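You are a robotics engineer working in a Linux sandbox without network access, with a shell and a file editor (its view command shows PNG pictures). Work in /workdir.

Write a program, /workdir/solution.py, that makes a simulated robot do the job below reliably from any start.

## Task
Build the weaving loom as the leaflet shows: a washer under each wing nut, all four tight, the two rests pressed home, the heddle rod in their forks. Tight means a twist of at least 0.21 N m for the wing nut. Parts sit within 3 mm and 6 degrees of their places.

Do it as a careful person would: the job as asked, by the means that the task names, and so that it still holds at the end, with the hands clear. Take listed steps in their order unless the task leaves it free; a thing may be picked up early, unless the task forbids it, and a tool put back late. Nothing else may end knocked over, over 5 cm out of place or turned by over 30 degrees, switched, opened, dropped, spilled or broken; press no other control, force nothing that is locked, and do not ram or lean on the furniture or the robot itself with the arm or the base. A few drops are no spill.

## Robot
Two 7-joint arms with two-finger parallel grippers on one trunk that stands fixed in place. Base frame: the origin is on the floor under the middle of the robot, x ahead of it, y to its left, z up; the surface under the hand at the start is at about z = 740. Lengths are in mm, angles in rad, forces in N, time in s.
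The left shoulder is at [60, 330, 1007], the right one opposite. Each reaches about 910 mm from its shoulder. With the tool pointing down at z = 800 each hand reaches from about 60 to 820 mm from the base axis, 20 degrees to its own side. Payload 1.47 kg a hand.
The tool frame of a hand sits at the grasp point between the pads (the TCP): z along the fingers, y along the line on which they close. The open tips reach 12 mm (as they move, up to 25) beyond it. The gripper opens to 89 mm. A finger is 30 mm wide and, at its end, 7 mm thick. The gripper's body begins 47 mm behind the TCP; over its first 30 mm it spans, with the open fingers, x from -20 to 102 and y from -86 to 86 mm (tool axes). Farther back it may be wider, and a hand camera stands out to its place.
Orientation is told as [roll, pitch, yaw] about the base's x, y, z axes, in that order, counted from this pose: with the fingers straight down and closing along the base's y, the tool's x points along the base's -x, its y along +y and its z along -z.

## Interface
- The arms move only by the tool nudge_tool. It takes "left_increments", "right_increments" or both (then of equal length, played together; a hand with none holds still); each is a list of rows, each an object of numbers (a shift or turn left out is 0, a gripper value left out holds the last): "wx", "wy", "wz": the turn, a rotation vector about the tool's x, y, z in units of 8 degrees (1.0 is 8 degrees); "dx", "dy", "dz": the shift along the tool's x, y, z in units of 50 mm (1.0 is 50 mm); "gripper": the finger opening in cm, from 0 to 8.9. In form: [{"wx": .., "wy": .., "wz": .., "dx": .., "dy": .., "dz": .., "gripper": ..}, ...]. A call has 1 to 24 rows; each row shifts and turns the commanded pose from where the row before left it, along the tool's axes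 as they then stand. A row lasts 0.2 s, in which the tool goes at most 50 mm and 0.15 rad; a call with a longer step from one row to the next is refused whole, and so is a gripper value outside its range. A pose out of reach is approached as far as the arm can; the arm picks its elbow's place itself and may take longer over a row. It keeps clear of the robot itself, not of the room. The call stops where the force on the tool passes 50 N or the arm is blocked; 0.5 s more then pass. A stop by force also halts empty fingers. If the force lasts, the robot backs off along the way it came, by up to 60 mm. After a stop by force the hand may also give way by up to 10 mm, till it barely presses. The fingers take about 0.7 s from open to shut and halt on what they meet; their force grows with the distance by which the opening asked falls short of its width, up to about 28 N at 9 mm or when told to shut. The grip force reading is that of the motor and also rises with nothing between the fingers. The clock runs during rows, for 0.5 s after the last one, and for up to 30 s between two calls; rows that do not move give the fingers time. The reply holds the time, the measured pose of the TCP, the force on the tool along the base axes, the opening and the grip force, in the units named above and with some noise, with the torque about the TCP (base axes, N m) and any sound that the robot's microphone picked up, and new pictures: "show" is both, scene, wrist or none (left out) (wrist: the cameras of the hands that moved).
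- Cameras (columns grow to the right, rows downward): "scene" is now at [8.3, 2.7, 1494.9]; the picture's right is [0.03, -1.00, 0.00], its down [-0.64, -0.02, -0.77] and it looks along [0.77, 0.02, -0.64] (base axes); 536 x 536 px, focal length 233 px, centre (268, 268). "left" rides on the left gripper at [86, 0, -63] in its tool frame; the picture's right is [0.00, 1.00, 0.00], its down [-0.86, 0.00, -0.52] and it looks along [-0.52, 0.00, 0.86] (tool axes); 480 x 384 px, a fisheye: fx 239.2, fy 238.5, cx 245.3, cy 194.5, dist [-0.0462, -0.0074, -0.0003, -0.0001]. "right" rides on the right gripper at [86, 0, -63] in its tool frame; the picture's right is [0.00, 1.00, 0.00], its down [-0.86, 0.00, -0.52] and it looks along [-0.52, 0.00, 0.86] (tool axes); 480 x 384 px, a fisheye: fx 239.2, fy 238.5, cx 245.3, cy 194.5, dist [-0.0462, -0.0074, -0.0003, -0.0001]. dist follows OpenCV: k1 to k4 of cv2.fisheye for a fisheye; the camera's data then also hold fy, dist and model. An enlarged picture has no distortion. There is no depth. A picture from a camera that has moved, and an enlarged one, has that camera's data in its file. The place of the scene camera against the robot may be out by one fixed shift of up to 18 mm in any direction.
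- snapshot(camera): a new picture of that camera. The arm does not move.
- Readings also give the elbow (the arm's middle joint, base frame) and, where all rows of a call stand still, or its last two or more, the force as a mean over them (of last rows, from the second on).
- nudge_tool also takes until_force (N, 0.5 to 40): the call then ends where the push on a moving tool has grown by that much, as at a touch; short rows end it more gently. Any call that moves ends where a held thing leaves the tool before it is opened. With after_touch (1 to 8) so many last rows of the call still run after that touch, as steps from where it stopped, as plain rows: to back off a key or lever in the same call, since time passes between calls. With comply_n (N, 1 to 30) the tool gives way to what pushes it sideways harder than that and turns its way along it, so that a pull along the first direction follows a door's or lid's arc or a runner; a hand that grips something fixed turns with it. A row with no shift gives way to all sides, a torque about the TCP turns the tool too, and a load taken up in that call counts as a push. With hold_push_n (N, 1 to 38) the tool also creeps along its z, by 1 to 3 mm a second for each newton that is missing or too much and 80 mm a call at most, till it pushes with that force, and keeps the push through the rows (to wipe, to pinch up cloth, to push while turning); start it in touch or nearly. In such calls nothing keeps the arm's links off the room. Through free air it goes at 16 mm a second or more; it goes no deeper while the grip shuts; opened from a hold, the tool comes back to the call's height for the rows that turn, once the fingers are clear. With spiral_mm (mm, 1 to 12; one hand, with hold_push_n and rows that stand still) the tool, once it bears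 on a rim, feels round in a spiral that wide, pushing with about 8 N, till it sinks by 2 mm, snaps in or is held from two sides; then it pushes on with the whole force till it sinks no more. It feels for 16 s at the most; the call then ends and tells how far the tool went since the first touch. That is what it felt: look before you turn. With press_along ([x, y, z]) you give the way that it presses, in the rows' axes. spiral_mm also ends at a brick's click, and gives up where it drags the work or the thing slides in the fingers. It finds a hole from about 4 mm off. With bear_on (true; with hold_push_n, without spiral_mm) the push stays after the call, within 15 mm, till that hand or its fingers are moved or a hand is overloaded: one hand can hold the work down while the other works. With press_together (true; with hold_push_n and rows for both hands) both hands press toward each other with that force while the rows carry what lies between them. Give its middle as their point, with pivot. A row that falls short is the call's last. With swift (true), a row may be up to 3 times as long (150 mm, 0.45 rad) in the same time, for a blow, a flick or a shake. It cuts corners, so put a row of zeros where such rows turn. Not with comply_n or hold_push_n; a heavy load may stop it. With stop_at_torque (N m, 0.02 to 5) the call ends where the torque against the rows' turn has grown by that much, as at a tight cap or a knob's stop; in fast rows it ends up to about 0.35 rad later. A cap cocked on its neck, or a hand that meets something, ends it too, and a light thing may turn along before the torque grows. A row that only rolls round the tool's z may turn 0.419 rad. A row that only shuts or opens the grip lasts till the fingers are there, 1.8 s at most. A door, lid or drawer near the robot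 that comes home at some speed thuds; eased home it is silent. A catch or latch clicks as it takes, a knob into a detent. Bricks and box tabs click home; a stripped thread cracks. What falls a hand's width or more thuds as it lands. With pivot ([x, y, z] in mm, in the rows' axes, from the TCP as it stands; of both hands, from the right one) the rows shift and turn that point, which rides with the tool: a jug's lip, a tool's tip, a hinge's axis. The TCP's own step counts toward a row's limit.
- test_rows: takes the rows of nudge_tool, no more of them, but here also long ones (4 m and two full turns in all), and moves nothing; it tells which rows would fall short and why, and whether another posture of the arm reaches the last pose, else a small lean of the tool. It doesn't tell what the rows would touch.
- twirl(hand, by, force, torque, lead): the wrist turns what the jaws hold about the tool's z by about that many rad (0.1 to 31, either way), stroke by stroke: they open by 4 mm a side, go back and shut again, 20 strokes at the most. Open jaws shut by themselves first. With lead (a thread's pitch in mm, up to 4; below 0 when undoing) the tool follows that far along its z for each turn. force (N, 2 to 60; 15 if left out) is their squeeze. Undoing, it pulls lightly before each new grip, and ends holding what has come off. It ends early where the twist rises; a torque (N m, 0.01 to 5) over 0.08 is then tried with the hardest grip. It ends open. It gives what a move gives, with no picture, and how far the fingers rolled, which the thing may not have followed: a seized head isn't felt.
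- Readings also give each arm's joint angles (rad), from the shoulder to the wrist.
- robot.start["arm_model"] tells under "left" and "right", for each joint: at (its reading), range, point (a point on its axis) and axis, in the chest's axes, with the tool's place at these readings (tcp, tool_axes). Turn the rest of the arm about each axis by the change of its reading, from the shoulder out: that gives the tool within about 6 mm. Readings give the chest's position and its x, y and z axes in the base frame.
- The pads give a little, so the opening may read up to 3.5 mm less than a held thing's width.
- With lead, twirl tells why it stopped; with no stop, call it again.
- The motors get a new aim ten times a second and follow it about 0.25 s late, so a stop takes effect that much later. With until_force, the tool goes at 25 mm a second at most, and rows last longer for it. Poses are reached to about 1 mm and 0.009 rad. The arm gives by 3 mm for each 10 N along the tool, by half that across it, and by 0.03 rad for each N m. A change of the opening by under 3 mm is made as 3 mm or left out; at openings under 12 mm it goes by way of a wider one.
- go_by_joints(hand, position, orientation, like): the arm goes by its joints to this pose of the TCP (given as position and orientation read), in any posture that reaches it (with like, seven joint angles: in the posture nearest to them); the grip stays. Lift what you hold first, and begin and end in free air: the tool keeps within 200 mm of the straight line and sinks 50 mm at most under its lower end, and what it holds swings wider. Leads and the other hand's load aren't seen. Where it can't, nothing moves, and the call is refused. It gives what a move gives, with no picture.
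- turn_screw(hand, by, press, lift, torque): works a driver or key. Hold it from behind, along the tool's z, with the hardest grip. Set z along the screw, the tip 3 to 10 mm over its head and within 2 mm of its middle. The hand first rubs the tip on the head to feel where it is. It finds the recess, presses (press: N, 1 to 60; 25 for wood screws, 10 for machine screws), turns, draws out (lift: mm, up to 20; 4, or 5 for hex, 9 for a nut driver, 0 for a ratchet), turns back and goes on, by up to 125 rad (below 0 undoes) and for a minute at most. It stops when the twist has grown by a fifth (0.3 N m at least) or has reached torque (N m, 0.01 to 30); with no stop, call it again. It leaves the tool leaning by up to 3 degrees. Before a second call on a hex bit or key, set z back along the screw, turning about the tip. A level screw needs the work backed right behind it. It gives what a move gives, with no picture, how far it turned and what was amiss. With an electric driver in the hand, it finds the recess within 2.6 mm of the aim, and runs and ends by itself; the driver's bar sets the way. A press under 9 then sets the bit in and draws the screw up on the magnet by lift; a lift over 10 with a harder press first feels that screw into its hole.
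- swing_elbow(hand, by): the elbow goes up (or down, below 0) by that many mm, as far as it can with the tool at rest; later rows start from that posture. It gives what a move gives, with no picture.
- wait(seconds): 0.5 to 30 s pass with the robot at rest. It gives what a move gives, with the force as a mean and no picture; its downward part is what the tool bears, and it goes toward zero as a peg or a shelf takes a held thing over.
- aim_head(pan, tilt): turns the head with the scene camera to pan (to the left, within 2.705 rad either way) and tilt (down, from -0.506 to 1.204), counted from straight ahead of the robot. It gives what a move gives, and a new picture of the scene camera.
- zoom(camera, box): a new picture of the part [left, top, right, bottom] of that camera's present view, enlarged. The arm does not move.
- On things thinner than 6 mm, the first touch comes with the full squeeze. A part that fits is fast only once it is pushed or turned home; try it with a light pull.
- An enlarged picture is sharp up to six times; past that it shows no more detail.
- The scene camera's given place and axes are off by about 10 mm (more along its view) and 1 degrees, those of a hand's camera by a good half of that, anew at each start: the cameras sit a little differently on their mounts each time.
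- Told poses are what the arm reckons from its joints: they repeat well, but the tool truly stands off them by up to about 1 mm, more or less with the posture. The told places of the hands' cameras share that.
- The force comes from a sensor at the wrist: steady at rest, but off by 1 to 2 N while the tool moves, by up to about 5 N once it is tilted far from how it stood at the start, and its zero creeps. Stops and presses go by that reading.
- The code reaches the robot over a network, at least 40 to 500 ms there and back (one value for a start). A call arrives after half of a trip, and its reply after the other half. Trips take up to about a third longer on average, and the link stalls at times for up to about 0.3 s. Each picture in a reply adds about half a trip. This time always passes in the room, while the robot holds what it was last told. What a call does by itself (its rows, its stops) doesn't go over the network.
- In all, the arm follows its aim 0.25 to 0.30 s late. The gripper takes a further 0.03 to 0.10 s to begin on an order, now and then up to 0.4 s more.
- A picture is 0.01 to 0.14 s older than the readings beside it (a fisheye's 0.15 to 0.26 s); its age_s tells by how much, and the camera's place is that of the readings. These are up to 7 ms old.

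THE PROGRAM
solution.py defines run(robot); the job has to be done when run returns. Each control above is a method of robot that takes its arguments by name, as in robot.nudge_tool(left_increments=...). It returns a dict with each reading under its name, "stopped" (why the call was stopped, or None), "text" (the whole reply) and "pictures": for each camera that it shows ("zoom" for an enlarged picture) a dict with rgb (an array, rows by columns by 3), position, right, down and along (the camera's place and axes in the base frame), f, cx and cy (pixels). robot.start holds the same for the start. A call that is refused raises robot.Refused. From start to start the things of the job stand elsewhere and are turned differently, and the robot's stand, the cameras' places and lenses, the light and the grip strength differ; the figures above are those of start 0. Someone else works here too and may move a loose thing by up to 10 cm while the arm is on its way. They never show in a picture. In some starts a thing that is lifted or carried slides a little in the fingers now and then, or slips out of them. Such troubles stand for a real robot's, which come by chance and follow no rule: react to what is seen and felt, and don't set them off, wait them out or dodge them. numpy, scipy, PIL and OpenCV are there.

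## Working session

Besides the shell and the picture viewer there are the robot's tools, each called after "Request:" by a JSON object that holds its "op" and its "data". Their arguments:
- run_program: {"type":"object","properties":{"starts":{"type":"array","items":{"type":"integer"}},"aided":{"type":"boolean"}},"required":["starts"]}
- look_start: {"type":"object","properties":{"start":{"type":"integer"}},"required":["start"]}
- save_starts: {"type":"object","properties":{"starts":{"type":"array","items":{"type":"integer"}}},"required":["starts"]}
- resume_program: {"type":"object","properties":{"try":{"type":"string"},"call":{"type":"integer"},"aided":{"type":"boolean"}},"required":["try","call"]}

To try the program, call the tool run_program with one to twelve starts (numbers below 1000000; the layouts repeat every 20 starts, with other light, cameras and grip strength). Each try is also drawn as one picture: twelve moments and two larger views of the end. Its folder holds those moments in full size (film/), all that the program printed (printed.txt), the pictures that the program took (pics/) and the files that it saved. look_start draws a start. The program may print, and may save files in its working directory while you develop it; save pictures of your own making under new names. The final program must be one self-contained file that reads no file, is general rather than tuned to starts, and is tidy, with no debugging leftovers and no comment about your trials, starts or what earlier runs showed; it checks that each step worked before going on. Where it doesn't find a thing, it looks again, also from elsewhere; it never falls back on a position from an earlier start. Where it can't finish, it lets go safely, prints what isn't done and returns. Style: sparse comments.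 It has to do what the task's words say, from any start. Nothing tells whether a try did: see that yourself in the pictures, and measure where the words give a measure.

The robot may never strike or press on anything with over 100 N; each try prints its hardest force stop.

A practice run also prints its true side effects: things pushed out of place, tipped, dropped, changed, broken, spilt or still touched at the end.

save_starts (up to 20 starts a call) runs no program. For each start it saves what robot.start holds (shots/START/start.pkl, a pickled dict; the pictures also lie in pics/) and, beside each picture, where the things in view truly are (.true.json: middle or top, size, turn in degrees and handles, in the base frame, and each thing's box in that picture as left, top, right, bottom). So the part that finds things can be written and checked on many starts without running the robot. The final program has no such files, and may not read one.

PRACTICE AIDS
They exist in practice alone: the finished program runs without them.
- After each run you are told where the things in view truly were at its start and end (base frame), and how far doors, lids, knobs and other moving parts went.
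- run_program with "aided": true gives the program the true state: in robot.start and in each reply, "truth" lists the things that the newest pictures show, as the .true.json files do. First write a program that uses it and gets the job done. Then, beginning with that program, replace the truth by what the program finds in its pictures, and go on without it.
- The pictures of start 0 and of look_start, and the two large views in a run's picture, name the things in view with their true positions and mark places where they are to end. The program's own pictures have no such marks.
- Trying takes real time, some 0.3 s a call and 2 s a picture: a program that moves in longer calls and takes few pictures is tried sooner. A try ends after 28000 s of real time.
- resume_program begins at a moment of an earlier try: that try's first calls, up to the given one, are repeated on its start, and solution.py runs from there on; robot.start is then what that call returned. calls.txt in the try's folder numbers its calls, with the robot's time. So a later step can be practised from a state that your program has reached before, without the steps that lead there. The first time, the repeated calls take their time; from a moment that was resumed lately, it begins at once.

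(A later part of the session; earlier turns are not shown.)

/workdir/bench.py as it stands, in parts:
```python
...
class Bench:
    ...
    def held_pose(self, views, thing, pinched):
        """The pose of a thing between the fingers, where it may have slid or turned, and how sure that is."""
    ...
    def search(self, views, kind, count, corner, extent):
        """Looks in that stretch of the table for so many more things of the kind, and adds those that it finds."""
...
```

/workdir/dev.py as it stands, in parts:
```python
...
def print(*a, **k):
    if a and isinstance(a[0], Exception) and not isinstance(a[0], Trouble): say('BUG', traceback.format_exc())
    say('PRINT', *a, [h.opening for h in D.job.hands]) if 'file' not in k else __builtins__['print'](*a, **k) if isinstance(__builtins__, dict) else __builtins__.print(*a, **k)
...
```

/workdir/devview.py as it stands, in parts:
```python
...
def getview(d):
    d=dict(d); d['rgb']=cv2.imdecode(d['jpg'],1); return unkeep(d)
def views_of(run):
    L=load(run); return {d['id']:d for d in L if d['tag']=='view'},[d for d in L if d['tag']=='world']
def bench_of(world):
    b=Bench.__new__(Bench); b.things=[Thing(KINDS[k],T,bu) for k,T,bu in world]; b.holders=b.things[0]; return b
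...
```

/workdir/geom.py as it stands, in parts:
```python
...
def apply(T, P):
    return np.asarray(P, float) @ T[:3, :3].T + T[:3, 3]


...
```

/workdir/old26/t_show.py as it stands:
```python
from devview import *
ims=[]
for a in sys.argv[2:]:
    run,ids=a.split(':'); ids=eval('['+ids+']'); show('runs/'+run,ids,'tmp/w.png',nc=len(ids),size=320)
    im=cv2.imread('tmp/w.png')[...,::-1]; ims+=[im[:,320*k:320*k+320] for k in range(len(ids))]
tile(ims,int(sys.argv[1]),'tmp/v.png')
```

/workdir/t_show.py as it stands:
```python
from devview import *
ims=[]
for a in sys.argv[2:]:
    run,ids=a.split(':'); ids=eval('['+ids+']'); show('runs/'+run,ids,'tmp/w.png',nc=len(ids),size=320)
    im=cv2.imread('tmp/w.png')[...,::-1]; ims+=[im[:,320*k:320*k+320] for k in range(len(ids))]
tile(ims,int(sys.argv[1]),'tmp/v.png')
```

View /workdir/tmp/v.png

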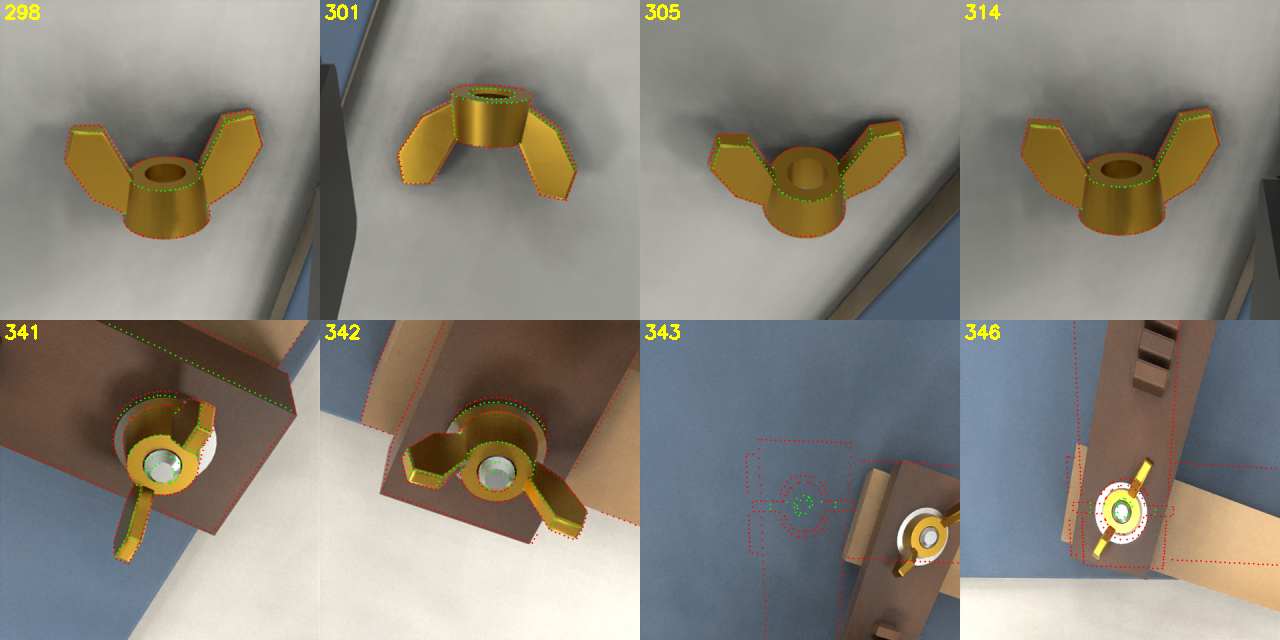

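```bash
cd /workdir && for s in 240 242 243 244 247 248 251 253 256 257; do echo -n "$s: "; grep -E ' audit |slide_rail|loosen_nuts| wring ' runs/028_start$s/dev.log | sed -E 's/.*built ([0-9]+) \[\[([-0-9.]+), ([-0-9.]+)\].*/\1:\3/; s/.*slide_rail.*/S/; s/.*loosen.*/L/; s/.*wring.*/w/' | cut -c1-12 | tr '\n' ' '; echo; done; grep -h wring runs/028_start2*/dev.log | sed -E 's/.*wring//; s/\[([-0-9.]+), ([-0-9.]+), ([-0-9.]+), ([-0-9.]+)\]/\3|\4/g; s/ +/ /g; s/ end.*//' | cut -c1-130
```

```text
240: 2:2.3 S 2:-2.0 3:-2.0 8:-0.6 8:-0.3 9:-3.0 S 9:-1.8 S 9:-0.6 w 9:-0.6 w 10:-1.1 w w 12:0.2 14:-0.5 14:-0.8 15:-1.3 
242: 2:0.4 8:0.7 9:-2.4 S 9:-0.3 w 9:-0.4 w w w 12:0.1 15:0.5 
243: 2:1.2 7:-1.0 7:-0.3 7:-0.2 7:-1.1 7:-0.6 8:-3.6 S 8:-0.3 9:-5.3 S 9:-2.8 S 9:-2.0 w 9:-2.4 w w 11:-2.4 L w w w 10:-3.1 S 10:0.6 10:0.6 10:0.4 10:0.4 10:0.5 
244: 2:-0.1 8:-0.1 8:-0.0 8:0.5 9:-0.5 w 9:-0.6 9:-1.0 w w 11:-0.4 w 12:-0.7 12:-0.9 
247: 2:0.2 3:1.1 3:0.3 4:0.7 4:0.6 5:0.8 6:1.3 6:0.7 6:1.1 6:1.4 8:0.0 9:-2.5 S 9:-1.0 w 9:-1.0 9:-0.7 w w 11:-1.5 w 12:-1.4 
248: 2:0.8 8:-0.0 9:-5.9 S 9:-5.2 S 9:-2.8 S 9:-1.2 w 9:-2.3 9:-2.9 w w w 12:-2.1 
251: 2:1.7 8:0.5 9:-4.3 S 9:-1.3 w 9:-2.3 9:-2.8 L w 9:-0.6 S 9:-1.1 w 9:-1.2 w 10:-0.5 10:-0.2 10:0.1 10:0.3 10:0.1 10:-0.1 w 
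253: 2:1.7 S 2:-1.1 8:-0.3 9:-3.1 S 9:-0.1 w 9:-0.9 9:-0.8 w w w 12:0.8 13:1.2 15:-0.1 
256: 2:0.1 8:0.3 9:-2.8 S 9:-0.8 w 9:-2.2 w w 11:-0.8 w 12:-2.0 12:-0.0 15:-1.1 
257: 2:-0.2 8:-0.1 9:-3.4 S 9:-1.8 w 9:-1.3 9:-1.4 9:-1.0 9:-0.9 9:-1.4 9:-0.8 9:-1.1 9:-0.8 9:-1.2 9:-1.1 9:-1.7 9:-1.5 
 l [722. 334. 822.] 22.3|-0.01 +0.20 23.9|0.11 +0.40 24.9|0.32 +0.14 27.1|0.43
 l [717. 97. 822.] 23.4|-0.02 +0.20 24.2|0.21 +0.36 25.3|0.45
 l [537. 336. 822.] 14.7|-0.02 +0.20 21.7|0.28 +0.22 23.0|0.4
 r [529. 99. 821.] 22.7|-0.03 +0.20 25.3|0.2 +0.38 25.1|0.44
 l [674. 323. 822.] 22.2|0.02 +0.20 24.0|0.03 +0.40 24.2|0.25 +0.28 25.7|0.43
 l [672. 87. 822.] 23.1|-0.05 +0.20 24.3|0.21 +0.36 24.5|0.44
 l [489. 326. 822.] 13.9|-0.02 +0.20 20.4|0.21 +0.36 21.3|0.42
 l [485. 89. 822.] 16.0|0.02 +0.20 21.7|0.21 +0.36 24.9|0.41
 l [723. 354. 823.] 23.8|-0.04 +0.20 25.5|0.13 +0.40 24.9|0.39
 l [715. 119. 823.] 22.9|0.01 +0.20 24.4|0.24 +0.30 25.9|0.4
 l [537. 358. 823.] 16.5|0.01 +0.20 21.3|0.23 +0.32 23.7|0.4
 l [720. 353. 822.] 22.4|-0.04 +-0.30 24.4|-0.17 +-0.70 26.8|-0.04
 l [712. 117. 823.] 24.4|-0.05 +-0.30 25.2|-0.2 +-0.70 25.0|-0.03
 l [537. 356. 822.] 14.3|-0.09 +-0.30 23.7|-0.1 +-0.70 24.1|-0.05
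 l [676. 319. 822.] 21.7|-0.03 +0.20 23.6|0.15 +0.40 25.1|0.34 +0.10 26.1|0.43
 l [675. 84. 822.] 22.7|-0.04 +0.20 25.0|0.26 +0.26 24.6|0.45
 l [492. 320. 823.] 14.2|-0.04 +0.20 20.6|0.27 +0.24 24.7|0.42
 l [487. 84. 822.] 17.3|-0.07 +0.20 21.7|0.21 +0.36 24.1|0.43
 l [674. 319. 823.] 21.7|-0.03 +0.20 25.5|0.11 +0.40 24.3|0.34 +0.10 25.6|0.39
 l [672. 83. 824.] 23.5|-0.02 +0.20 26.1|0.23 +0.32 25.5|0.41
 l [491. 321. 823.] 14.1|-0.01 +0.20 21.2|0.22 +0.34 21.5|0.39
 l [486. 84. 822.] 15.5|0.02 +0.20 23.2|0.22 +0.34 24.4|0.43
 l [681. 176. 822.] 23.3|-0.02 +0.20 25.0|0.1 +0.40 25.2|0.29 +0.20 26.5|0.41
 r [671. -59. 820.] 23.0|-0.01 +0.20 26.5|0.25 +0.28 26.3|0.47
 l [497. 181. 821.] 14.9|0.02 +0.20 21.3|0.23 +0.32 24.9|0.45
 r [484. -54. 821.] 18.3|-0.04 +0.20 23.0|0.23 +0.32 25.0|0.43
 l [714. 164. 824.] 22.5|0.01 +0.20 25.9|0.03 +0.40 25.3|0.21 +0.36 22.5|0.42
 l [714. 165. 823.] 23.5|-0.03 +-0.30 25.9|-0.23 +-0.70 25.0|-0.04
 l [713. 166. 823.] 23.0|0.03 +0.20 25.0|0.05 +0.40 25.3|0.18 +0.40 25.3|0.43
 r [708. -70. 822.] 22.6|-0.03 +0.20 26.0|0.2 +0.38 24.7|0.41
 l [530. 170. 822.] 17.6|-0.05 +0.20 22.5|0.24 +0.30 25.4|0.44
 l [674. 320. 822.] 23.8|0.03 +0.20 23.8|0.05 +0.40 23.0|0.21 +0.36 24.1|0.4
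 l [670. 82. 823.] 23.3|-0.06 +0.20 21.8|0.1 +0.40 24.3|0.46
 l [489. 321. 823.] 14.9|-0.05 +0.20 18.9|0.22 +0.34 21.4|0.47
 l [482. 86. 823.] 16.7|-0.06 +0.20 22.1|0.2 +0.38 23.4|0.45
 l [672. 175. 823.] 23.0|0.02 +0.20 23.8|0.07 +0.40 24.5|0.3 +0.18 23.7|0.42
 r [671. -63. 822.] 23.8|0.01 +0.20 23.8|0.22 +0.34 25.8|0.43
 r [487. 172. 822.] 23.8|-0.09 +0.20 23.8|0.26 +0.26 25.0|0.42
 l [486. -62. 823.] 20.4|-0.05 +0.20 23.6|0.24 +0.30 23.0|0.42
 l [679. 217. 821.] 23.0|-0.01 +0.20 25.4|0.13 +0.40 26.1|0.39
```

```bash
cd /workdir && cat > ev <<'EOF'
#!/bin/bash
./lf $1 $2 $3 ${4:-150} | grep -v 'gauge.*met\|stopped in row\|P=4\| grip \|^[0-9]* *v[0-9]* met\|refit\| wring\|survey' | sed -E 's/wing nut/nut/g; s/ miss .*//; s/ d \[.*\] met/ met/'
EOF
chmod +x ev; ./ev 028_start248 518 666; echo ....; ./ev 028_start248 1729 1980
```

```text
518 audit [] built 8 [[-0.3, -0.0], [0.2, -0.0]]
518 STEP start_nut 0 r2164
518 study <nut [686.8 -330.4 756.2] yaw -72.8 tilt 96.4>
532 study <nut [606.5 -378.8 757.9] yaw 171.2 tilt 115.2>
541 study <nut [512.7 -438.1 747.3] yaw 40.4 tilt 90.8>
550 (<[695. -327. 755.] right c3.8 w32+9 p0/r6->p61 [407. -84. 744.]> True) 12.2s
571 inspect v122 r <nut [688. -328.4 756.2] yaw -73.5 tilt 98.6> met 0.67
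571 clasp <[696. -326. 755.] right c2.2 w32+9 p0/r5->p62 [407. -84. 744.]>
582 lower -1.53
588 study <nut [688. -328.4 756.2] yaw -73.5 tilt 98.6>
594 (<[697. -327. 755.] right c3.3 w32+9 p0/r-3->p62 [407. -84. 744.]> True) 5.5s
608 inspect v125 r <nut [690.1 -330.1 756.2] yaw -63.6 tilt 98.6> met 0.79
608 clasp <[698. -326. 755.] right c2.5 w32+9 p0/r-6->p62 [407. -84. 744.]>
615 lower 3.19
617 study <nut [690.1 -330.1 756.2] yaw -63.6 tilt 98.6>
624 (<[605. -385. 754.] right c4.4 w32+9 p-0/r-0->p75 [327. -85. 745.]> True) 0.5s
632 inspect v128 r <nut [605.6 -378.7 757.9] yaw 170.2 tilt 115.6> met 0.75
632 clasp <[604. -386. 754.] right c2.4 w32+9 p-0/r-0->p74 [327. -85. 745.]>
642 lower -1.59
647 regard v129 r w 32.0 [-19.9 0.1 18.1] yaw 89.3 tilt 64.3 met 0.82
647 put <[604. -385. 797.] right c2.4 w32+9 p-0/r-0->p74 [327. -85. 745.]>
658 regard v130 r w 31.6 [-19.6 1.5 18.1] yaw 83.3 tilt 65.0 met 0.86
663 lower 2.16

....
1729 STEP start_nut 3 r10429
1729 (None True) 1.0s
1729 make_room ..
1729 study <rest [707.2 -375.8 757.6] yaw 132.6 tilt 90.9>
1743 push <nut [512.7 -437.4 747.2] yaw 38.7 tilt 90.1> right [523.2 -414.7 775.1] [-0.71, -0.71, 0.0] 20
1759 lower -0.07
1765 study <nut [497.9 -452.2 747.2] yaw 38.7 tilt 90.1>
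1771 (None True) 1.1s
1771 make_room ..
1771 push <nut [506.8 -442.5 747.2] yaw 49.3 tilt 95.2> right [515.8 -421.3 775.1] [-0.71, -0.71, 0.0] 20
1786 lower 0.23
1791 study <nut [493.1 -456.2 747.2] yaw 49.3 tilt 95.2>
1800 (None True) 0.9s
1800 make_room ..
1800 push <nut [503.3 -444.4 747.2] yaw 45.7 tilt 98.4> right [503.9 -454. 775.1] [-0.38, 0.92, 0.0] 40
1819 lower 0.13
1825 study <nut [488. -407.3 747.2] yaw 45.7 tilt 98.4>
1834 (None True) 1.1s
1834 make_room ..
1834 push <nut [501.4 -437.5 756.5] yaw 49.2 tilt 136.4> right [515.7 -426.6 775.1] [-0.92, -0.38, 0.0] 20
1847 lower 0.43
1852 study <nut [483.5 -444.9 756.5] yaw 49.2 tilt 136.4>
1859 (None True) 1.1s
1859 make_room ..
1859 push <nut [494.7 -443.6 748.9] yaw 41.4 tilt 115.9> right [504.3 -431.6 775.1] [-0.92, -0.38, 0.0] 20
1875 lower 0.33
1881 study <nut [475.7 -451.4 748.9] yaw 41.4 tilt 115.9>
1889 (<[478. -440. 746.] right c5.3 w32+9 p-34/r2->p23 [402. 15. 745.]> True) 0.5s
1897 inspect v245 r <nut [481.1 -446.3 747.2] yaw 29.8 tilt 98.8> met 0.73
1897 clasp <[477. -439. 746.] right c3.8 w32+9 p-34/r2->p23 [402. 15. 745.]>
1904 lower -0.41
1910 study <nut [481.1 -446.3 747.2] yaw 29.8 tilt 98.8>
1917 (None True) 1.1s
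1917 make_room ..
1917 push <nut [482.2 -446.8 748.9] yaw 46.5 tilt 115.3> right [491.3 -435.3 775.1] [-0.92, -0.38, 0.0] 20
1930 lower 0.33
1936 study <nut [464.7 -454. 748.9] yaw 46.5 tilt 115.3>
1943 (<[465. -444. 745.] right c5.2 w32+9 p52/r-0->p-23 [410. 20. 745.]> True) 0.5s
1953 inspect v250 r <nut [470.4 -451.1 749.] yaw 39.4 tilt 116.4> met 0.73
1953 clasp <[465. -445. 745.] right c3.6 w32+9 p52/r0->p-24 [410. 20. 745.]>
1961 lower 1.90
1965 regard v251 r w 32.0 [-4.2 -0.2 27.3] yaw -90.2 tilt 116.3 met 0.87
1965 put <[465. -445. 789.] right c3.6 w32+9 p52/r0->p-24 [410. 20. 745.]>
1972 regard v252 r w 32.0 [-3.9 -0.2 27.1] yaw -90.0 tilt 116.6 met 0.92
1977 lower 0.36
```

```bash
cd /workdir && cat > t_clasp.py <<'EOF'
import re,sys,glob
for f in sorted(glob.glob('runs/028_start2*/dev.log')):
    L=open(f).read().split('\n')
    for i,l in enumerate(L):
        if ' clasp ' in l:
            ins=next((x for x in L[i-1::-1] if ' inspect ' in x),'')
            nxt=[x for x in L[i+1:i+8] if 'force on the tool changed' not in x]
            low=next((re.search(r'lower (\S+)',x).group(1) for x in nxt if ' lower ' in x),None)
            ok=any(' regard ' in x for x in nxt[:4])
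            g=[x.split('grip')[1].strip() for x in nxt[:3] if ' grip ' in x]
            if not ok: print(f[14:17],l.split()[0],re.sub(r'\s+',' ',re.search(r'inspect (v\d+ . <.*>)',ins).group(1)),re.search(r'w\d.*->\S+',l).group(0),'low',low,g)
EOF
python3 t_clasp.py; grep -c ' clasp ' runs/028_start2*/dev.log | cut -d: -f2 | tr '\n' ' '; echo; ./ev 028_start244 714 1000 | head -70
```

```text
240 229.7 v66 l <beam [705.7 441.4 749. ] yaw 1.5 tilt 0.1> w30+14 p0/r-0->p-0 low -0.01 ['21 30.0']
240 1253.7 v216 r <wing nut [ 627.2 -325.9 755.5] yaw 173.3 tilt 140.7> w32+9 p0/r-0->p25 low 0.81 ['22.8 32.0']
243 1145.2 v262 r <wing nut [ 785.8 -125.1 758. ] yaw 42.5 tilt 116.2> w32+9 p52/r0->p-23 low 2.68 []
243 1382.4 v274 r <wing nut [ 620.1 -298.5 747.2] yaw 16.8 tilt 98.7> w32+9 p33/r-4->p-23 low 1.71 []
243 1740.9 v298 r <wing nut [ 761.6 -292.2 747.2] yaw 104.0 tilt 98.4> w32+9 p-0/r-5->p66 low 9.67 []
243 1771.9 v301 r <wing nut [ 760. -291.9 747.3] yaw 104.4 tilt 98.3> w32+9 p41/r6->p-18 low 3.29 []
243 1810.2 v305 r <wing nut [ 764.4 -290.1 747.2] yaw 103.8 tilt 98.8> w32+9 p-34/r-2->p23 low 3.69 []
243 1834.2 v308 r <wing nut [ 761.6 -292.3 747.1] yaw 104.1 tilt 98.4> w32+9 p0/r-5->p66 low 10.55 []
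243 1861.1 v311 r <wing nut [ 760.7 -291. 747.1] yaw 105.1 tilt 97.2> w32+9 p60/r5->p-20 low 3.20 []
243 1889.2 v314 r <wing nut [ 761.7 -292.3 747.1] yaw 104.1 tilt 98.4> w32+9 p-0/r-5->p66 low 10.26 []
247 191.5 v58 l <beam [654.6 586.5 749.6] yaw 172.8 tilt 0.1> w30+14 p0/r0->p-0 low 0.90 ['21 30.0']
247 2128.4 v418 r <wing nut [ 632. -297. 749.] yaw 90.7 tilt 116.2> w32+9 p52/r-0->p-23 low -0.23 ['22.8 31.9']
248 571.8 v122 r <wing nut [ 688. -328.4 756.2] yaw -73.5 tilt 98.6> w32+9 p0/r5->p62 low -1.53 []
248 608.4 v125 r <wing nut [ 690.1 -330.1 756.2] yaw -63.6 tilt 98.6> w32+9 p0/r-6->p62 low 3.19 []
248 1051.8 v171 r <wing nut [ 690.3 -330.2 756.2] yaw -63.5 tilt 98.7> w32+9 p0/r-6->p67 low 2.80 []
248 1079.9 v174 r <wing nut [ 689.6 -330.2 756.1] yaw -64.4 tilt 97.4> w32+9 p17/r-1->p74 low -1.04 []
248 1111.4 v177 r <wing nut [ 690.6 -325.1 758.3] yaw -57.9 tilt 118.0> w32+9 p0/r-0->p77 low 1.30 []
248 1897.3 v245 r <wing nut [ 481.1 -446.3 747.2] yaw 29.8 tilt 98.8> w32+9 p-34/r2->p23 low -0.41 []
251 838.4 v149 r <wing nut [ 626.6 -370.9 759. ] yaw -80.8 tilt 137.5> w32+9 p-0/r-17->p27 low -0.40 ['22.8 30.1']
251 2634.6 v432 r <wing nut [ 597.1 -392.8 747.1] yaw 101.9 tilt 98.3> w32+9 p0/r5->p61 low 3.55 []
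251 2662.8 v435 r <wing nut [ 597.1 -392.8 747.1] yaw 102.4 tilt 98.3> w32+9 p-17/r-6->p0 low 3.52 []
251 2715.3 v440 r <wing nut [ 596.9 -392.7 747.8] yaw 103.4 tilt 99.3> w32+9 p25/r5->p9 low None []
253 1294.4 v193 l <wing nut [ 499.5 -191.6 758. ] yaw 86.7 tilt 116.2> w32+9 p67/r2->p-12 low 0.25 []
253 1741.1 v228 l <rest [412.2 -37.1 748.1] yaw 45.4 tilt 90.2> w40+14 p34/r-0->p-56 low 0.47 ['31 40.0']
256 1130.5 v149 r <wing nut [ 663.6 -406.7 758.5] yaw -95.2 tilt 118.9> w32+5 p-9/r-6->p69 low 0.23 []
28 23 27 22 31 27 29 26 24 13 
714 inspect v127 r <nut [402.6 116.5 739.5] yaw -30.0 tilt 0.0> met 0.38
714 STEP start_nut 0 r2870
714 study <nut [402.6 116.5 739.5] yaw -30.0 tilt 0.0>
725 (<[402. 117. 749.] left c0.8 w2+14 p0/r-0->p0 [677. 320. 798.]> True) 0.0s
738 inspect v130 l <nut [403.1 117.1 740.] yaw -32.4 tilt 0.0> met 0.72
738 clasp <[403. 117. 749.] left c0.2 w2+14 p-0/r0->p-0 [677. 320. 798.]>
746 lower 0.14
750 regard v131 l w 2.9 [1.1 -0.1 34.7] yaw 0.1 tilt 179.3 met 0.73
761 regard v134 l w 2.9 [2. -0. 34.9] yaw 0.5 tilt 179.4 met 0.83
761 PRINT a nut has slid in the fingers [2.9, 88.8]
761 put_back left
774 lower 0.25
798 locate v135 [1. 3.1 0. 5.]
827 audit [] built 8 [[-0.6, -0.0], [-0.0, -0.0]]
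827 STEP start_nut 0 r3359
827 study <nut [521. -195.9 756.9] yaw 3.3 tilt 104.8>
845 study <nut [502.2 -265.9 756.4] yaw -49.8 tilt 100.7>
861 study <nut [685.8 -243.9 757.9] yaw -139.0 tilt 116.0>
871 study <nut [405. 116.3 740.] yaw -33.8 tilt 0.0>
881 (<[404. 117. 749.] left c0.7 w2+14 p0/r-0->p0 [678. 320. 798.]> True) 0.0s
896 inspect v165 l <nut [405.1 116.6 740.] yaw -34.0 tilt 0.0> met 0.68
896 clasp <[405. 117. 749.] left c0.2 w2+14 p0/r-0->p0 [678. 320. 798.]>
908 lower 0.04
912 regard v166 l w 2.9 [1.3 0. 33.4] yaw 0.3 tilt 179.1 met 0.83
922 regard v169 l w 2.9 [2. 0.1 32.4] yaw 0.3 tilt 179.2 met 0.79
922 PRINT a nut has slid in the fingers [2.9, 88.8]
922 put_back left
936 lower 1.74
962 locate v170 [1. 0.7 -0. -0.1]
995 audit [] built 8 [[-0.9, 0.5], [-0.2, 0.5]]
995 STEP start_nut 0 r3941
995 study <nut [521. -196.3 757.7] yaw 7.3 tilt 102.4>
```

```bash
cd /workdir && for s in 240 244 247 248 251 253 256; do grep -B9 'PRINT a .* slipped' runs/028_start$s/dev.log | grep -E 'clasp|regard|put <|PRINT|lower|left the tool' | sed -E 's/ +/ /g; s/ d \[.*//; s/ miss.*//; s/wing nut/nut/; s/! ([a-z_]+) .*/! \1/' | cut -c1-110 | sed "s/^/$s/"; done
```

```text
240 219.7 #177 lower -0.84
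240 222.8 #178 lower -0.04
240 229.7 #186 clasp <[706. 441. 761.] left c0.1 w30+14 p0/r-0->p-0 [628. 98. 769.]>
240 234.4 #188 lower -0.01
240 237.5 #190 PRINT a beam has slipped out of the hand [21.1, 88.8]
240 567.5 #420 clasp <[ 740. -239. 755.] right c2.3 w32+9 p0/r5->p61 [379. 17. 744.]>
240 573.0 #422 lower -0.54
240 577.2 #426 regard v137 r w 32.0 [-13.7 -0.2 20.7] yaw 89.8 tilt 81.2
240 577.2 #426 put <[ 740. -238. 799.] right c2.3 w32+9 p0/r5->p61 [379. 17. 744.]>
240 580.6 #428 PRINT a nut has slipped out of the hand [88.4, 22.4]
2401253.7 #796 clasp <[ 627. -331. 749.] right c1.6 w32+9 p0/r-0->p25 [409. 14. 749.]>
2401262.3 #802 lower 0.81
2401264.6 #804 PRINT a nut has slipped out of the hand [41.9, 20.5]
2441309.9 #678 clasp <[ 691. -250. 754.] right c2.2 w32+9 p0/r-0->p74 [328. 17. 745.]>
2441316.2 #680 lower -1.33
2441322.1 #684 regard v216 r w 32.0 [-18.6 0.2 16.5] yaw 88.6 tilt 64.3
2441322.1 #684 put <[ 692. -250. 798.] right c2.2 w32+9 p0/r-0->p74 [328. 17. 745.]>
2441325.9 #685 PRINT a nut has slipped out of the hand [88.8, 20.8]
2442289.6 #1120 clasp <[ 636. -284. 753.] right c1.9 w40+14 p26/r-0->p-46 [673. 199. 773.]>
2442297.0 #1123 lower 0.37
2442300.8 #1126 regard v309 r w 40.4 [14.9 -0.4 41.4] yaw -89.3 tilt 133.3
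2442304.3 #1128 PRINT a rest has slipped out of the hand [88.8, 30.4]
247 180.9 #147 lower -0.68
247 183.2 #148 lower 0.12
247 191.5 #156 clasp <[655. 586. 762.] left c0.2 w30+14 p0/r0->p-0 [585. 82. 769.]>
247 200.1 #162 lower 0.90
247 203.1 #164 PRINT a beam has slipped out of the hand [21.3, 45.6]
2472109.0 #1334 lower -0.37
2472128.4 #1348 clasp <[ 624. -297. 745.] right c3.1 w32+9 p52/r-0->p-23 [409. -82. 745.]>
2472136.6 #1353 lower -0.23
2472141.1 #1356 PRINT a nut has slipped out of the hand [42.2, 22.4]
2481140.1 #673 clasp <[ 692. -318. 755.] right c2.4 w32+9 p0/r4->p67 [328. -82. 744.]>
2481147.0 #676 lower -1.65
2481151.7 #680 regard v181 r w 32.0 [-21.5 -0.1 20.6] yaw 88.8 tilt 81.3
2481151.7 #680 put <[ 692. -319. 798.] right c2.4 w32+9 p0/r4->p67 [328. -82. 744.]>
2481161.0 #687 regard v182 r w 32.0 [-21.7 -0.1 20.8] yaw 88.8 tilt 81.5
2481165.3 #689 PRINT a nut has slipped out of the hand [88.8, 22.4]
251 838.4 #509 clasp <[ 631. -367. 753.] right c2.4 w32+9 p-0/r-17->p27 [409. 14. 749.]>
251 847.2 #513 lower -0.40
251 851.2 #516 PRINT a nut has slipped out of the hand [88.9, 22.8]
2531712.2 #1016 put <[ 629. -252. 800.] right c3.4 w40+6 p0/r-9->p-1 [414. -38. 748.]>
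2531719.5 #1020 regard v226 r w 40.9 [-39.2 0. 19.8] yaw 89.8 tilt 89.6
2531725.0 #1022 lower -2.12
2531741.1 #1031 clasp <[403. -28. 748.] left c2.8 w40+14 p34/r-0->p-56 [483. 200. 773.]>
2531746.8 #1034 lower 0.47
2531749.8 #1036 PRINT a rest has slipped out of the hand [31.1, 53.5]
2561283.7 #755 clasp <[ 402. -128. 745.] right c2.4 w32+9 p0/r-0->p74 [326. -84. 745.]>
2561293.3 #761 lower -0.79
2561297.5 #765 regard v168 r w 32.0 [-17.4 0.2 16.9] yaw 89.4 tilt 65.4
2561297.5 #765 put <[ 402. -127. 790.] right c2.4 w32+9 p0/r-0->p74 [326. -84. 745.]>
2561303.3 #768 PRINT a nut has slipped out of the hand [88.8, 22.8]
```

```bash
cd /workdir && ./lf 028_start240 1930 2140 150 | grep -v 'gauge.*washer\| grip \|gauge.*nut' | sed -E 's/wing nut/nut/g; s/ miss .* F/ F/; s/ d \[.*\] met/ met/'
```

```text
1939 inspect v282 r <rest [756.5 -297.1 757.] yaw -129.4 tilt 88.7> met 0.68
1939 clasp <[767. -305. 757.] right c0.9 w40+14 p9/r0->p7 [414. 32. 748.]>
1949 lower 0.32 F [-1. 1.5 -0.6] w 54.5
1952 regard v283 r w 39.9 [-33.8 0. 16.1] yaw 89.9 tilt 80.9 met 0.62
1952 put <[764. -305. 799.] right c0.9 w40+14 p9/r0->p7 [414. 32. 748.]>
1959 regard v284 r w 39.9 [-33.4 0. 16.] yaw 89.9 tilt 82.0 met 0.63
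1965 lower -0.55 F [-0.9 1.1 -0.2] w 39.9
1968 inspect v285 r <rest [413.8 30.7 748.1] yaw -179.9 tilt 90.2> met 0.58
1968 (<[414. 18. 748.] left c3.0 w40+14 p-34/r-0->p56 [534. 216. 772.]> True) 0.2s
1980 inspect v286 l <rest [412.8 30. 748.] yaw -180.0 tilt 89.7> met 0.59
1980 clasp <[413. 17. 748.] left c2.4 w40+14 p-34/r0->p55 [534. 216. 772.]>
1990 lower -0.28 F [-0.1 -1.1 -0.6] w 53.5
1993 regard v287 l w 39.9 [-19.8 0. 39.1] yaw 90.2 tilt 124.1 met 0.80
2000 refit v288 [-0.7 -0.7 0.] -0.1 met 1.00
2000 regard v289 l w 39.9 [-19.6 0.2 38.8] yaw 89.5 tilt 124.1 met 0.75
2006 lower 0.43 F [0.5 -0.3 0.9] w 39.9
2008 lower -0.27 F [0.3 -0.3 0.2] w 39.9
2011 STEP press_rest 1 r11971
2017 refit v290 [-0. -0. 0.] -0.0 met 0.48
2017 PRINT the frame is not where it was [24.4, 54.5]
2020 survey
2034 locate v291 [0.3 0.2 0.2 -0.9]
2034 refit v291 [0.1 -0.4 0.] -0.0 met 0.93
2060 refit v309 [0.2 0.2 0.] 0.1 met 0.69
2060 gauge v309 rest 1 met 0.62 [0.2 -0.2 -1.8]
2060 audit [] built 14 [[0.1, -0.5], [-1.1, -0.5]]
2060 STEP press_rest 1 r12173
2071 refit v315 [-0.2 0.5 0.] -0.1 met 0.49
2071 PRINT the frame is not where it was [23.8, 88.8]
2073 survey
2084 locate v316 [-0.1 -0.4 0.2 4.8]
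2084 refit v316 [0.7 2.1 0.] -0.2 met 0.82
2109 refit v334 [-0.8 0.7 0.] 0.0 met 0.72
2109 gauge v334 rest 1 met 0.55 [0.3 -0.3 -3.]
2109 audit [] built 14 [[0.0, -0.8], [-0.4, -0.8]]
2109 STEP press_rest 1 r12345
2115 refit v340 [0.8 0.1 0.] -0.1 met 0.51
2115 gauge v340 rest 1 met 0.44 [-0.7 0.2 -1.2]
2121 lower -0.40 F [-0.1 -0.6 0.4] w 24.4
2123  None | heard: snap q 
2123 P=12 [535.1 215.3 832.3] w 24.4 F [-4.2 0.7 12.6] M 0.03 J7 0.183
2125 STEP put_rod r12451
2125 (<[679. -68. 761.] left c1.2 w22+14 p-9/r-0->p-8 [626. 211. 799.]> True) 0.5s
2131 inspect v341 l <heddle rod [679. -67.1 759.9] yaw -0.1 tilt 0.0> met 0.80
2131 clasp <[679. -67. 760.] left c0.8 w22+14 p-9/r-0->p-9 [626. 211. 799.]>
2139 lower -0.23 F [-0.1 -0.7 -0.6] w 36.3
```

```bash
cd /workdir && ./ev 028_start247 2280 2520 | tail -32; ./ev 028_start256 1545 1575; python3 t_show.py 4 028_start240:290,315,340 028_start256:$(grep -B3 'PRINT a rest is not' runs/028_start256/dev.log | grep -oE ' v[0-9]+' | tail -1 | tr -d ' v'),
```

```text
2280 regard v450 r w 31.9 [-3.4 0.2 26.9] yaw -89.1 tilt 116.1 met 0.91
2285 lower 0.25
2288 inspect v451 r <nut [328.1 115.4 740.] yaw 41.8 tilt 0.0> met 0.80
2288 STEP start_nut 3 r11800
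2288 (<[328. 115. 749.] left c0.8 w2+14 p0/r0->p-0 [486. 85. 798.]> True) 0.0s
2298 inspect v452 l <nut [327.2 115. 740.] yaw 41.9 tilt 0.0> met 0.73
2298 clasp <[327. 115. 749.] left c0.3 w2+14 p0/r-0->p-0 [486. 85. 798.]>
2307 lower -0.36
2310 regard v453 l w 2.7 [0.3 0.2 34.9] yaw -0.1 tilt 179.8 met 0.69
2318 regard v456 l w 2.7 [0.2 0.1 35.] yaw 0.0 tilt 179.8 met 0.71
2326 lower 0.24
2446 STEP check r13256
2462 audit [] built 12 [[0.8, -1.4], [-0.1, -1.4]]
2462 STEP put_rest 0 r13299
2462 study <rest [311.4 -78.8 748.] yaw -90.0 tilt 89.0>
2469 study <rest [395.5 29.5 748.] yaw -135.2 tilt 88.1>
2478 (<[404. 20. 748.] left c3.0 w40+14 p-26/r0->p64 [672. 200. 773.]> True) 2.0s
2488 inspect v467 l <rest [396.1 29.5 748.] yaw -135.8 tilt 89.3> met 0.66
2488 clasp <[405. 20. 748.] left c2.2 w40+14 p-26/r-0->p64 [672. 200. 773.]>
2492 lower -0.42
2495 regard v468 l w 39.9 [-14.7 0.3 30.1] yaw 89.6 tilt 116.2 met 0.68
2506 regard v470 l w 39.9 [-15.5 0.3 35.1] yaw 89.6 tilt 118.8 met 0.76
2512 lower 2.59
2516 Traceback (most recent call last):
2516 END real 13533 cpu 445

1555 (<[405. 21. 748.] left c5.3 w40+14 p0/r-0->p1 [390. -129. 748.]> False) 7.3s
1571 inspect v208 l <rest [395.6 29.7 748.4] yaw -135.0 tilt 90.6> met 0.01
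1571 PRINT a rest is not where it was [53.6, 88.4]
```

View /workdir/tmp/v.png

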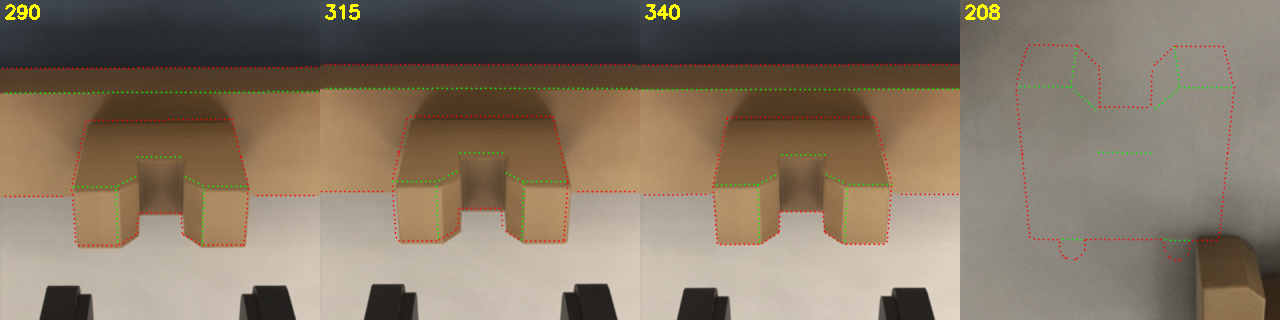

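```bash
cd /workdir && ./ev 028_start910 60 260 | grep -v '^[0-9]* *<' | head -40; ./ev 028_start915 60 200 | grep -v '^[0-9]* *<'| head -40; cat parts.py | sed -n 1,118p | grep -n 'holders\|BOARD\|FIXT\|STRIP' 
```

```text
77 inspect v28 l <washer [629.4 -75.2 757.2] yaw -0.0 tilt 0.0> met 0.86
77 clasp <[629. -75. 758.] left c0.2 w18+14 p0/r0->p0 [639. 270. 755.]>
86 lower -0.49
89 regard v29 l w 17.9 [0.5 -0.1 21.4] yaw -0.5 tilt 179.6 met 0.98
97 lower -0.61
100 FLAT [639. 270. 749.]
116 (None True) 1.0s
116 edge_out <washer [639.5 268.4 749.] yaw -0.0 tilt 0.0>
144 inspect v48 l <washer [639.1 268.9 748.2] yaw -0.0 tilt 0.0> met 0.93
144 PRINT a washer lies flat and cannot be brought to an edge [88.4, 88.9]
160 (<[570. -76. 757.] left c0.7 w18+14 p0/r-0->p0 [549. 70. 755.]> True) 0.3s
187 inspect v68 l <washer [568.5 -75.3 755.6] yaw -0.0 tilt 0.0> met 0.92
187 clasp <[569. -75. 756.] left c0.2 w18+14 p0/r-0->p-0 [549. 70. 755.]>
193 lower 0.34
196 regard v69 l w 17.9 [1.2 -0.1 20.8] yaw 0.5 tilt 179.6 met 0.90
205 lower -1.23
209 FLAT [549. 70. 749.]
209 (None True) 0.6s
209 edge_out <washer [549.2 69.8 749.] yaw 0.0 tilt 0.0>
213 inspect v70 l <washer [548. 68.8 748.2] yaw -0.0 tilt 0.0> met 0.89
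213 PRINT a washer lies flat and cannot be brought to an edge [88.9, 88.9]
234 (<[690. -75. 757.] left c1.5 w18+14 p14/r-0->p14 [640. 170. 755.]> True) 0.3s
258 inspect v90 l <washer [689.5 -75.6 757.] yaw -0.0 tilt 0.0> met 0.82
258 clasp <[689. -76. 758.] left c1.0 w18+14 p14/r0->p14 [640. 170. 755.]>

64 inspect v28 l <washer [518.9 -75.4 757.] yaw -0.0 tilt 0.0> met 0.88
64 clasp <[519. -75. 758.] left c0.2 w18+14 p0/r0->p0 [589. 220. 755.]>
69 lower -0.48
72 regard v29 l w 18.0 [0.6 -0.1 21.5] yaw -0.2 tilt 179.9 met 0.99
81 lower -0.85
84 FLAT [589. 220. 749.]
96 (None True) 0.6s
96 edge_out <washer [589.9 220.2 749.] yaw -0.0 tilt 0.0>
120 inspect v48 l <washer [589.1 219.7 748.9] yaw -0.0 tilt 0.0> met 0.99
120 push <washer [589.1 219.7 748.9] yaw 180.0 tilt 0.0> left [605.1 219.7 775.1] [-1.0, 0.0, -0.0] 114.75
131 lower 0.03
141 (None True) 0.5s
141 edge_out <washer [474.7 219.7 748.9] yaw 180.0 tilt 0.0>
146 inspect v50 l <washer [474.7 219.7 748.9] yaw 180.0 tilt 0.0> met 0.00
146 PRINT a washer is not where it was [88.9, 88.4]
160 (<[640. -75. 757.] right c0.8 w18+14 p0/r-0->p-0 [499. 220. 755.]> True) 0.7s
181 inspect v69 r <washer [639.4 -75.1 757.1] yaw -0.0 tilt 0.0> met 0.85
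181 clasp <[639. -75. 758.] right c0.4 w18+14 p-0/r0->p0 [499. 220. 755.]>
189 lower -0.20
192 regard v70 r w 18.0 [-0.1 -0.1 21.7] yaw -0.8 tilt 179.7 met 0.95
198 lower -0.25

3:TABLE_Z, BOARD_Z = 740.0, 749.0
39:BOARD = Shape([box((-180, 180), (-440, 440), (-9, 0))], tint=lambda c: -warm(c))
40:STRIP_Y = -245.0
42:FIXTURES = Shape([box((x - 26, x + 26), (-399, -371), (0, 14)) for x in (-105, 5)]
43:                 + [box((-145, 85), (STRIP_Y - 4.75, STRIP_Y + 4.75), (0, 8))],
100:holders = Kind('holders', FIXTURES, light_wood, 1, 3.0)
```

```bash
cd /workdir && cat > t_held.py <<'EOF'
from devview import *
import re, glob, time
kinds=sys.argv[1].split(','); which=sys.argv[2]
for run in sorted(glob.glob('runs/028_start*')) if len(sys.argv)<4 else ['runs/028_start'+s for s in sys.argv[3].split(',')]:
    V,W=views_of(run); out=[]
    for l in open(run+'/dev.log'):
        m=re.search(which+r' v(\d+) (.) (.*) met (\S+)',l)
        if not m: continue
        i=int(m.group(1)); d=V[i]; v=getview(d); b=bench_of(d['world'])
        after=bench_of(next(w for w in W if w['id']>i)['world'])
        if which=='regard': k=min(range(1,len(b.things)),key=lambda k:np.linalg.norm(b.things[k].middle-apply(v.tool,[0,0,22]))+1e3*bool(b.things[k].built))
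        else:
            p=np.array(re.search(r'\[(.*?)\]',m.group(3)).group(1).split(),float); k=min(range(1,len(after.things)),key=lambda k:np.linalg.norm(after.things[k].T[:3,3]-p))
        t=b.things[k]
        if t.kind.name.split()[-1] not in kinds: continue
        t0=time.time()
        T,met=b.held_pose([v],t,d['opening']<5) if which=='regard' else b.close_pose([v],t)
        diff=np.linalg.norm((T-after.things[k].T)[:3,3]); old=float(m.group(4))
        out.append(f'{i}:{old:.2f}>{met:.2f}'+(f'({diff:.1f})' if diff>0.45 else '') if met<0.7 or old<0.56 or diff>0.45 else '.')
    print(run[-3:],' '.join(out),flush=True)
EOF
grep -n 'def find_edges' -A36 geom.py; sed -n 1,38p parts.py
```

```text
256:def find_edges(view, uv, normal, outline, reach, tint=None):
257-    """The offset along each normal to the picture's edge, and that edge's weight."""
258-    s = np.arange(-reach - 1.5, reach + 1.51, 0.5)
259-    along = np.stack([-normal[:, 1], normal[:, 0]], 1)
260-    at = uv[:, None, None] + s[None, :, None, None] * normal[:, None, None] \
261-        + np.array([-1.5, 0, 1.5])[None, None, :, None] * along[:, None, None]
262-    colour = sample(view.smooth, at).mean(2)
263-    slope = np.linalg.norm(colour[:, 2:] - colour[:, :-2], axis=2)
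264-    score = slope / (colour[:, 1:-1].mean(2) + 40)
265-    if tint is not None:
266-        level = tint(colour)
267-        fall = np.pad(level[:, :-4] - level[:, 4:], ((0, 0), (1, 1)), 'edge')
268-        score = np.where(outline[:, None], score * np.clip(fall / 0.15, 0.02, 1), score)
269-    s = s[1:-1]
270-    peak = (slope[:, 1:-1] >= slope[:, :-2]) & (slope[:, 1:-1] > slope[:, 2:])
271-    best = (np.sqrt(score[:, 1:-1]) * peak * np.exp(-0.5 * (s[1:-1] / reach) ** 2)).argmax(1) + 1
272-    i = np.arange(len(uv))
273-    a, b, c = slope[i, best - 1], slope[i, best], slope[i, best + 1]
274-    shift = np.clip(0.25 * (a - c) / np.minimum(a - 2 * b + c, -1e-6), -0.5, 0.5)
275-    weight = np.clip((score[i, best] - 0.02) / 0.1, 0, 1) * peak[i, best - 1]
276-    return s[best] + shift, weight
277-
278-
279-def warm(c):
280-    return np.log((c[..., 0] + 8) / (c[..., 2] + 8))
281-
282-
283-def dark(c):
284-    return -np.log(c.mean(-1) + 8)
285-
286-
287-def nudged(T, x):
288-    """T shifted by x[:3] (mm) and turned about its own origin by x[3:6] (0.01 rad), both in the outer axes."""
289-    return frame(turn(np.asarray(x[3:6]) / 100) @ T[:3, :3], T[:3, 3] + x[:3])
290-
291-
292-def fit(place, spread, reach, step=4.0, rounds=6, tinted=1.0):
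from geom import *

TABLE_Z, BOARD_Z = 740.0, 749.0
QUARTER, HALF = frame(rz(np.pi / 2)), frame(rz(np.pi))


def tip_depth(opening):
    """How far the finger tips reach beyond the TCP."""
    return np.sqrt(55 ** 2 - (opening / 2 - 8.94) ** 2) - 29.6


def finger_parts(opening):
    def plate(half, end, radius, y0, y1):
        arc = np.linspace(0, np.pi / 2, 5)
        edge = [(s * (half - radius + radius * np.cos(t)), radius * (np.sin(t) - 1) - end) for s in (-1, 1) for t in arc]
        return np.array([[x, y, z] for x, z in edge + [(-half, -38.4), (half, -38.4)] for y in (y0, y1)])

    one = [plate(15.92, 0, 3.84, 2.05, 6.94), plate(14.47, 1.37, 2.26, 0, 2.05), plate(7.83, 7.93, 5.84, 6.94, 13.96)]
    return [(p + [0, opening / 2, tip_depth(opening)]) * [1, s, 1] for p in one for s in (1, -1)]


def finger_shape(opening):
    return Shape(finger_parts(opening), tint=dark, only=lambda P, outline: outline & (P[:, 2] > tip_depth(opening) - 32))


def hand_boxes(opening):
    """Boxes (x, y and z ranges, tool axes) that hold the hand."""
    half, tip = opening / 2, tip_depth(opening)
    boxes = [((-21, 38), (-48, 48), (-75, -47)), ((-38, 38), (-48, 48), (-150, -75)),
             ((-20, 20), (-46 - 0.45 * opening, 46 + 0.45 * opening), (-80, -42)),
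             ((70, 104), (-17, 17), (-88, -47)), ((20, 86), (-8, 8), (-110, -62))]
    for s in (1, -1):
        for x, y, z in ((16, (half, half + 7), (tip - 39, tip)), (8, (half + 7, half + 14), (tip - 39, tip - 8)),
                        (16, (half, half + 24), (-50, tip - 38))):
            boxes.append(((-x, x), tuple(sorted(s * np.array(y))), z))
    return np.array(boxes, float)
```

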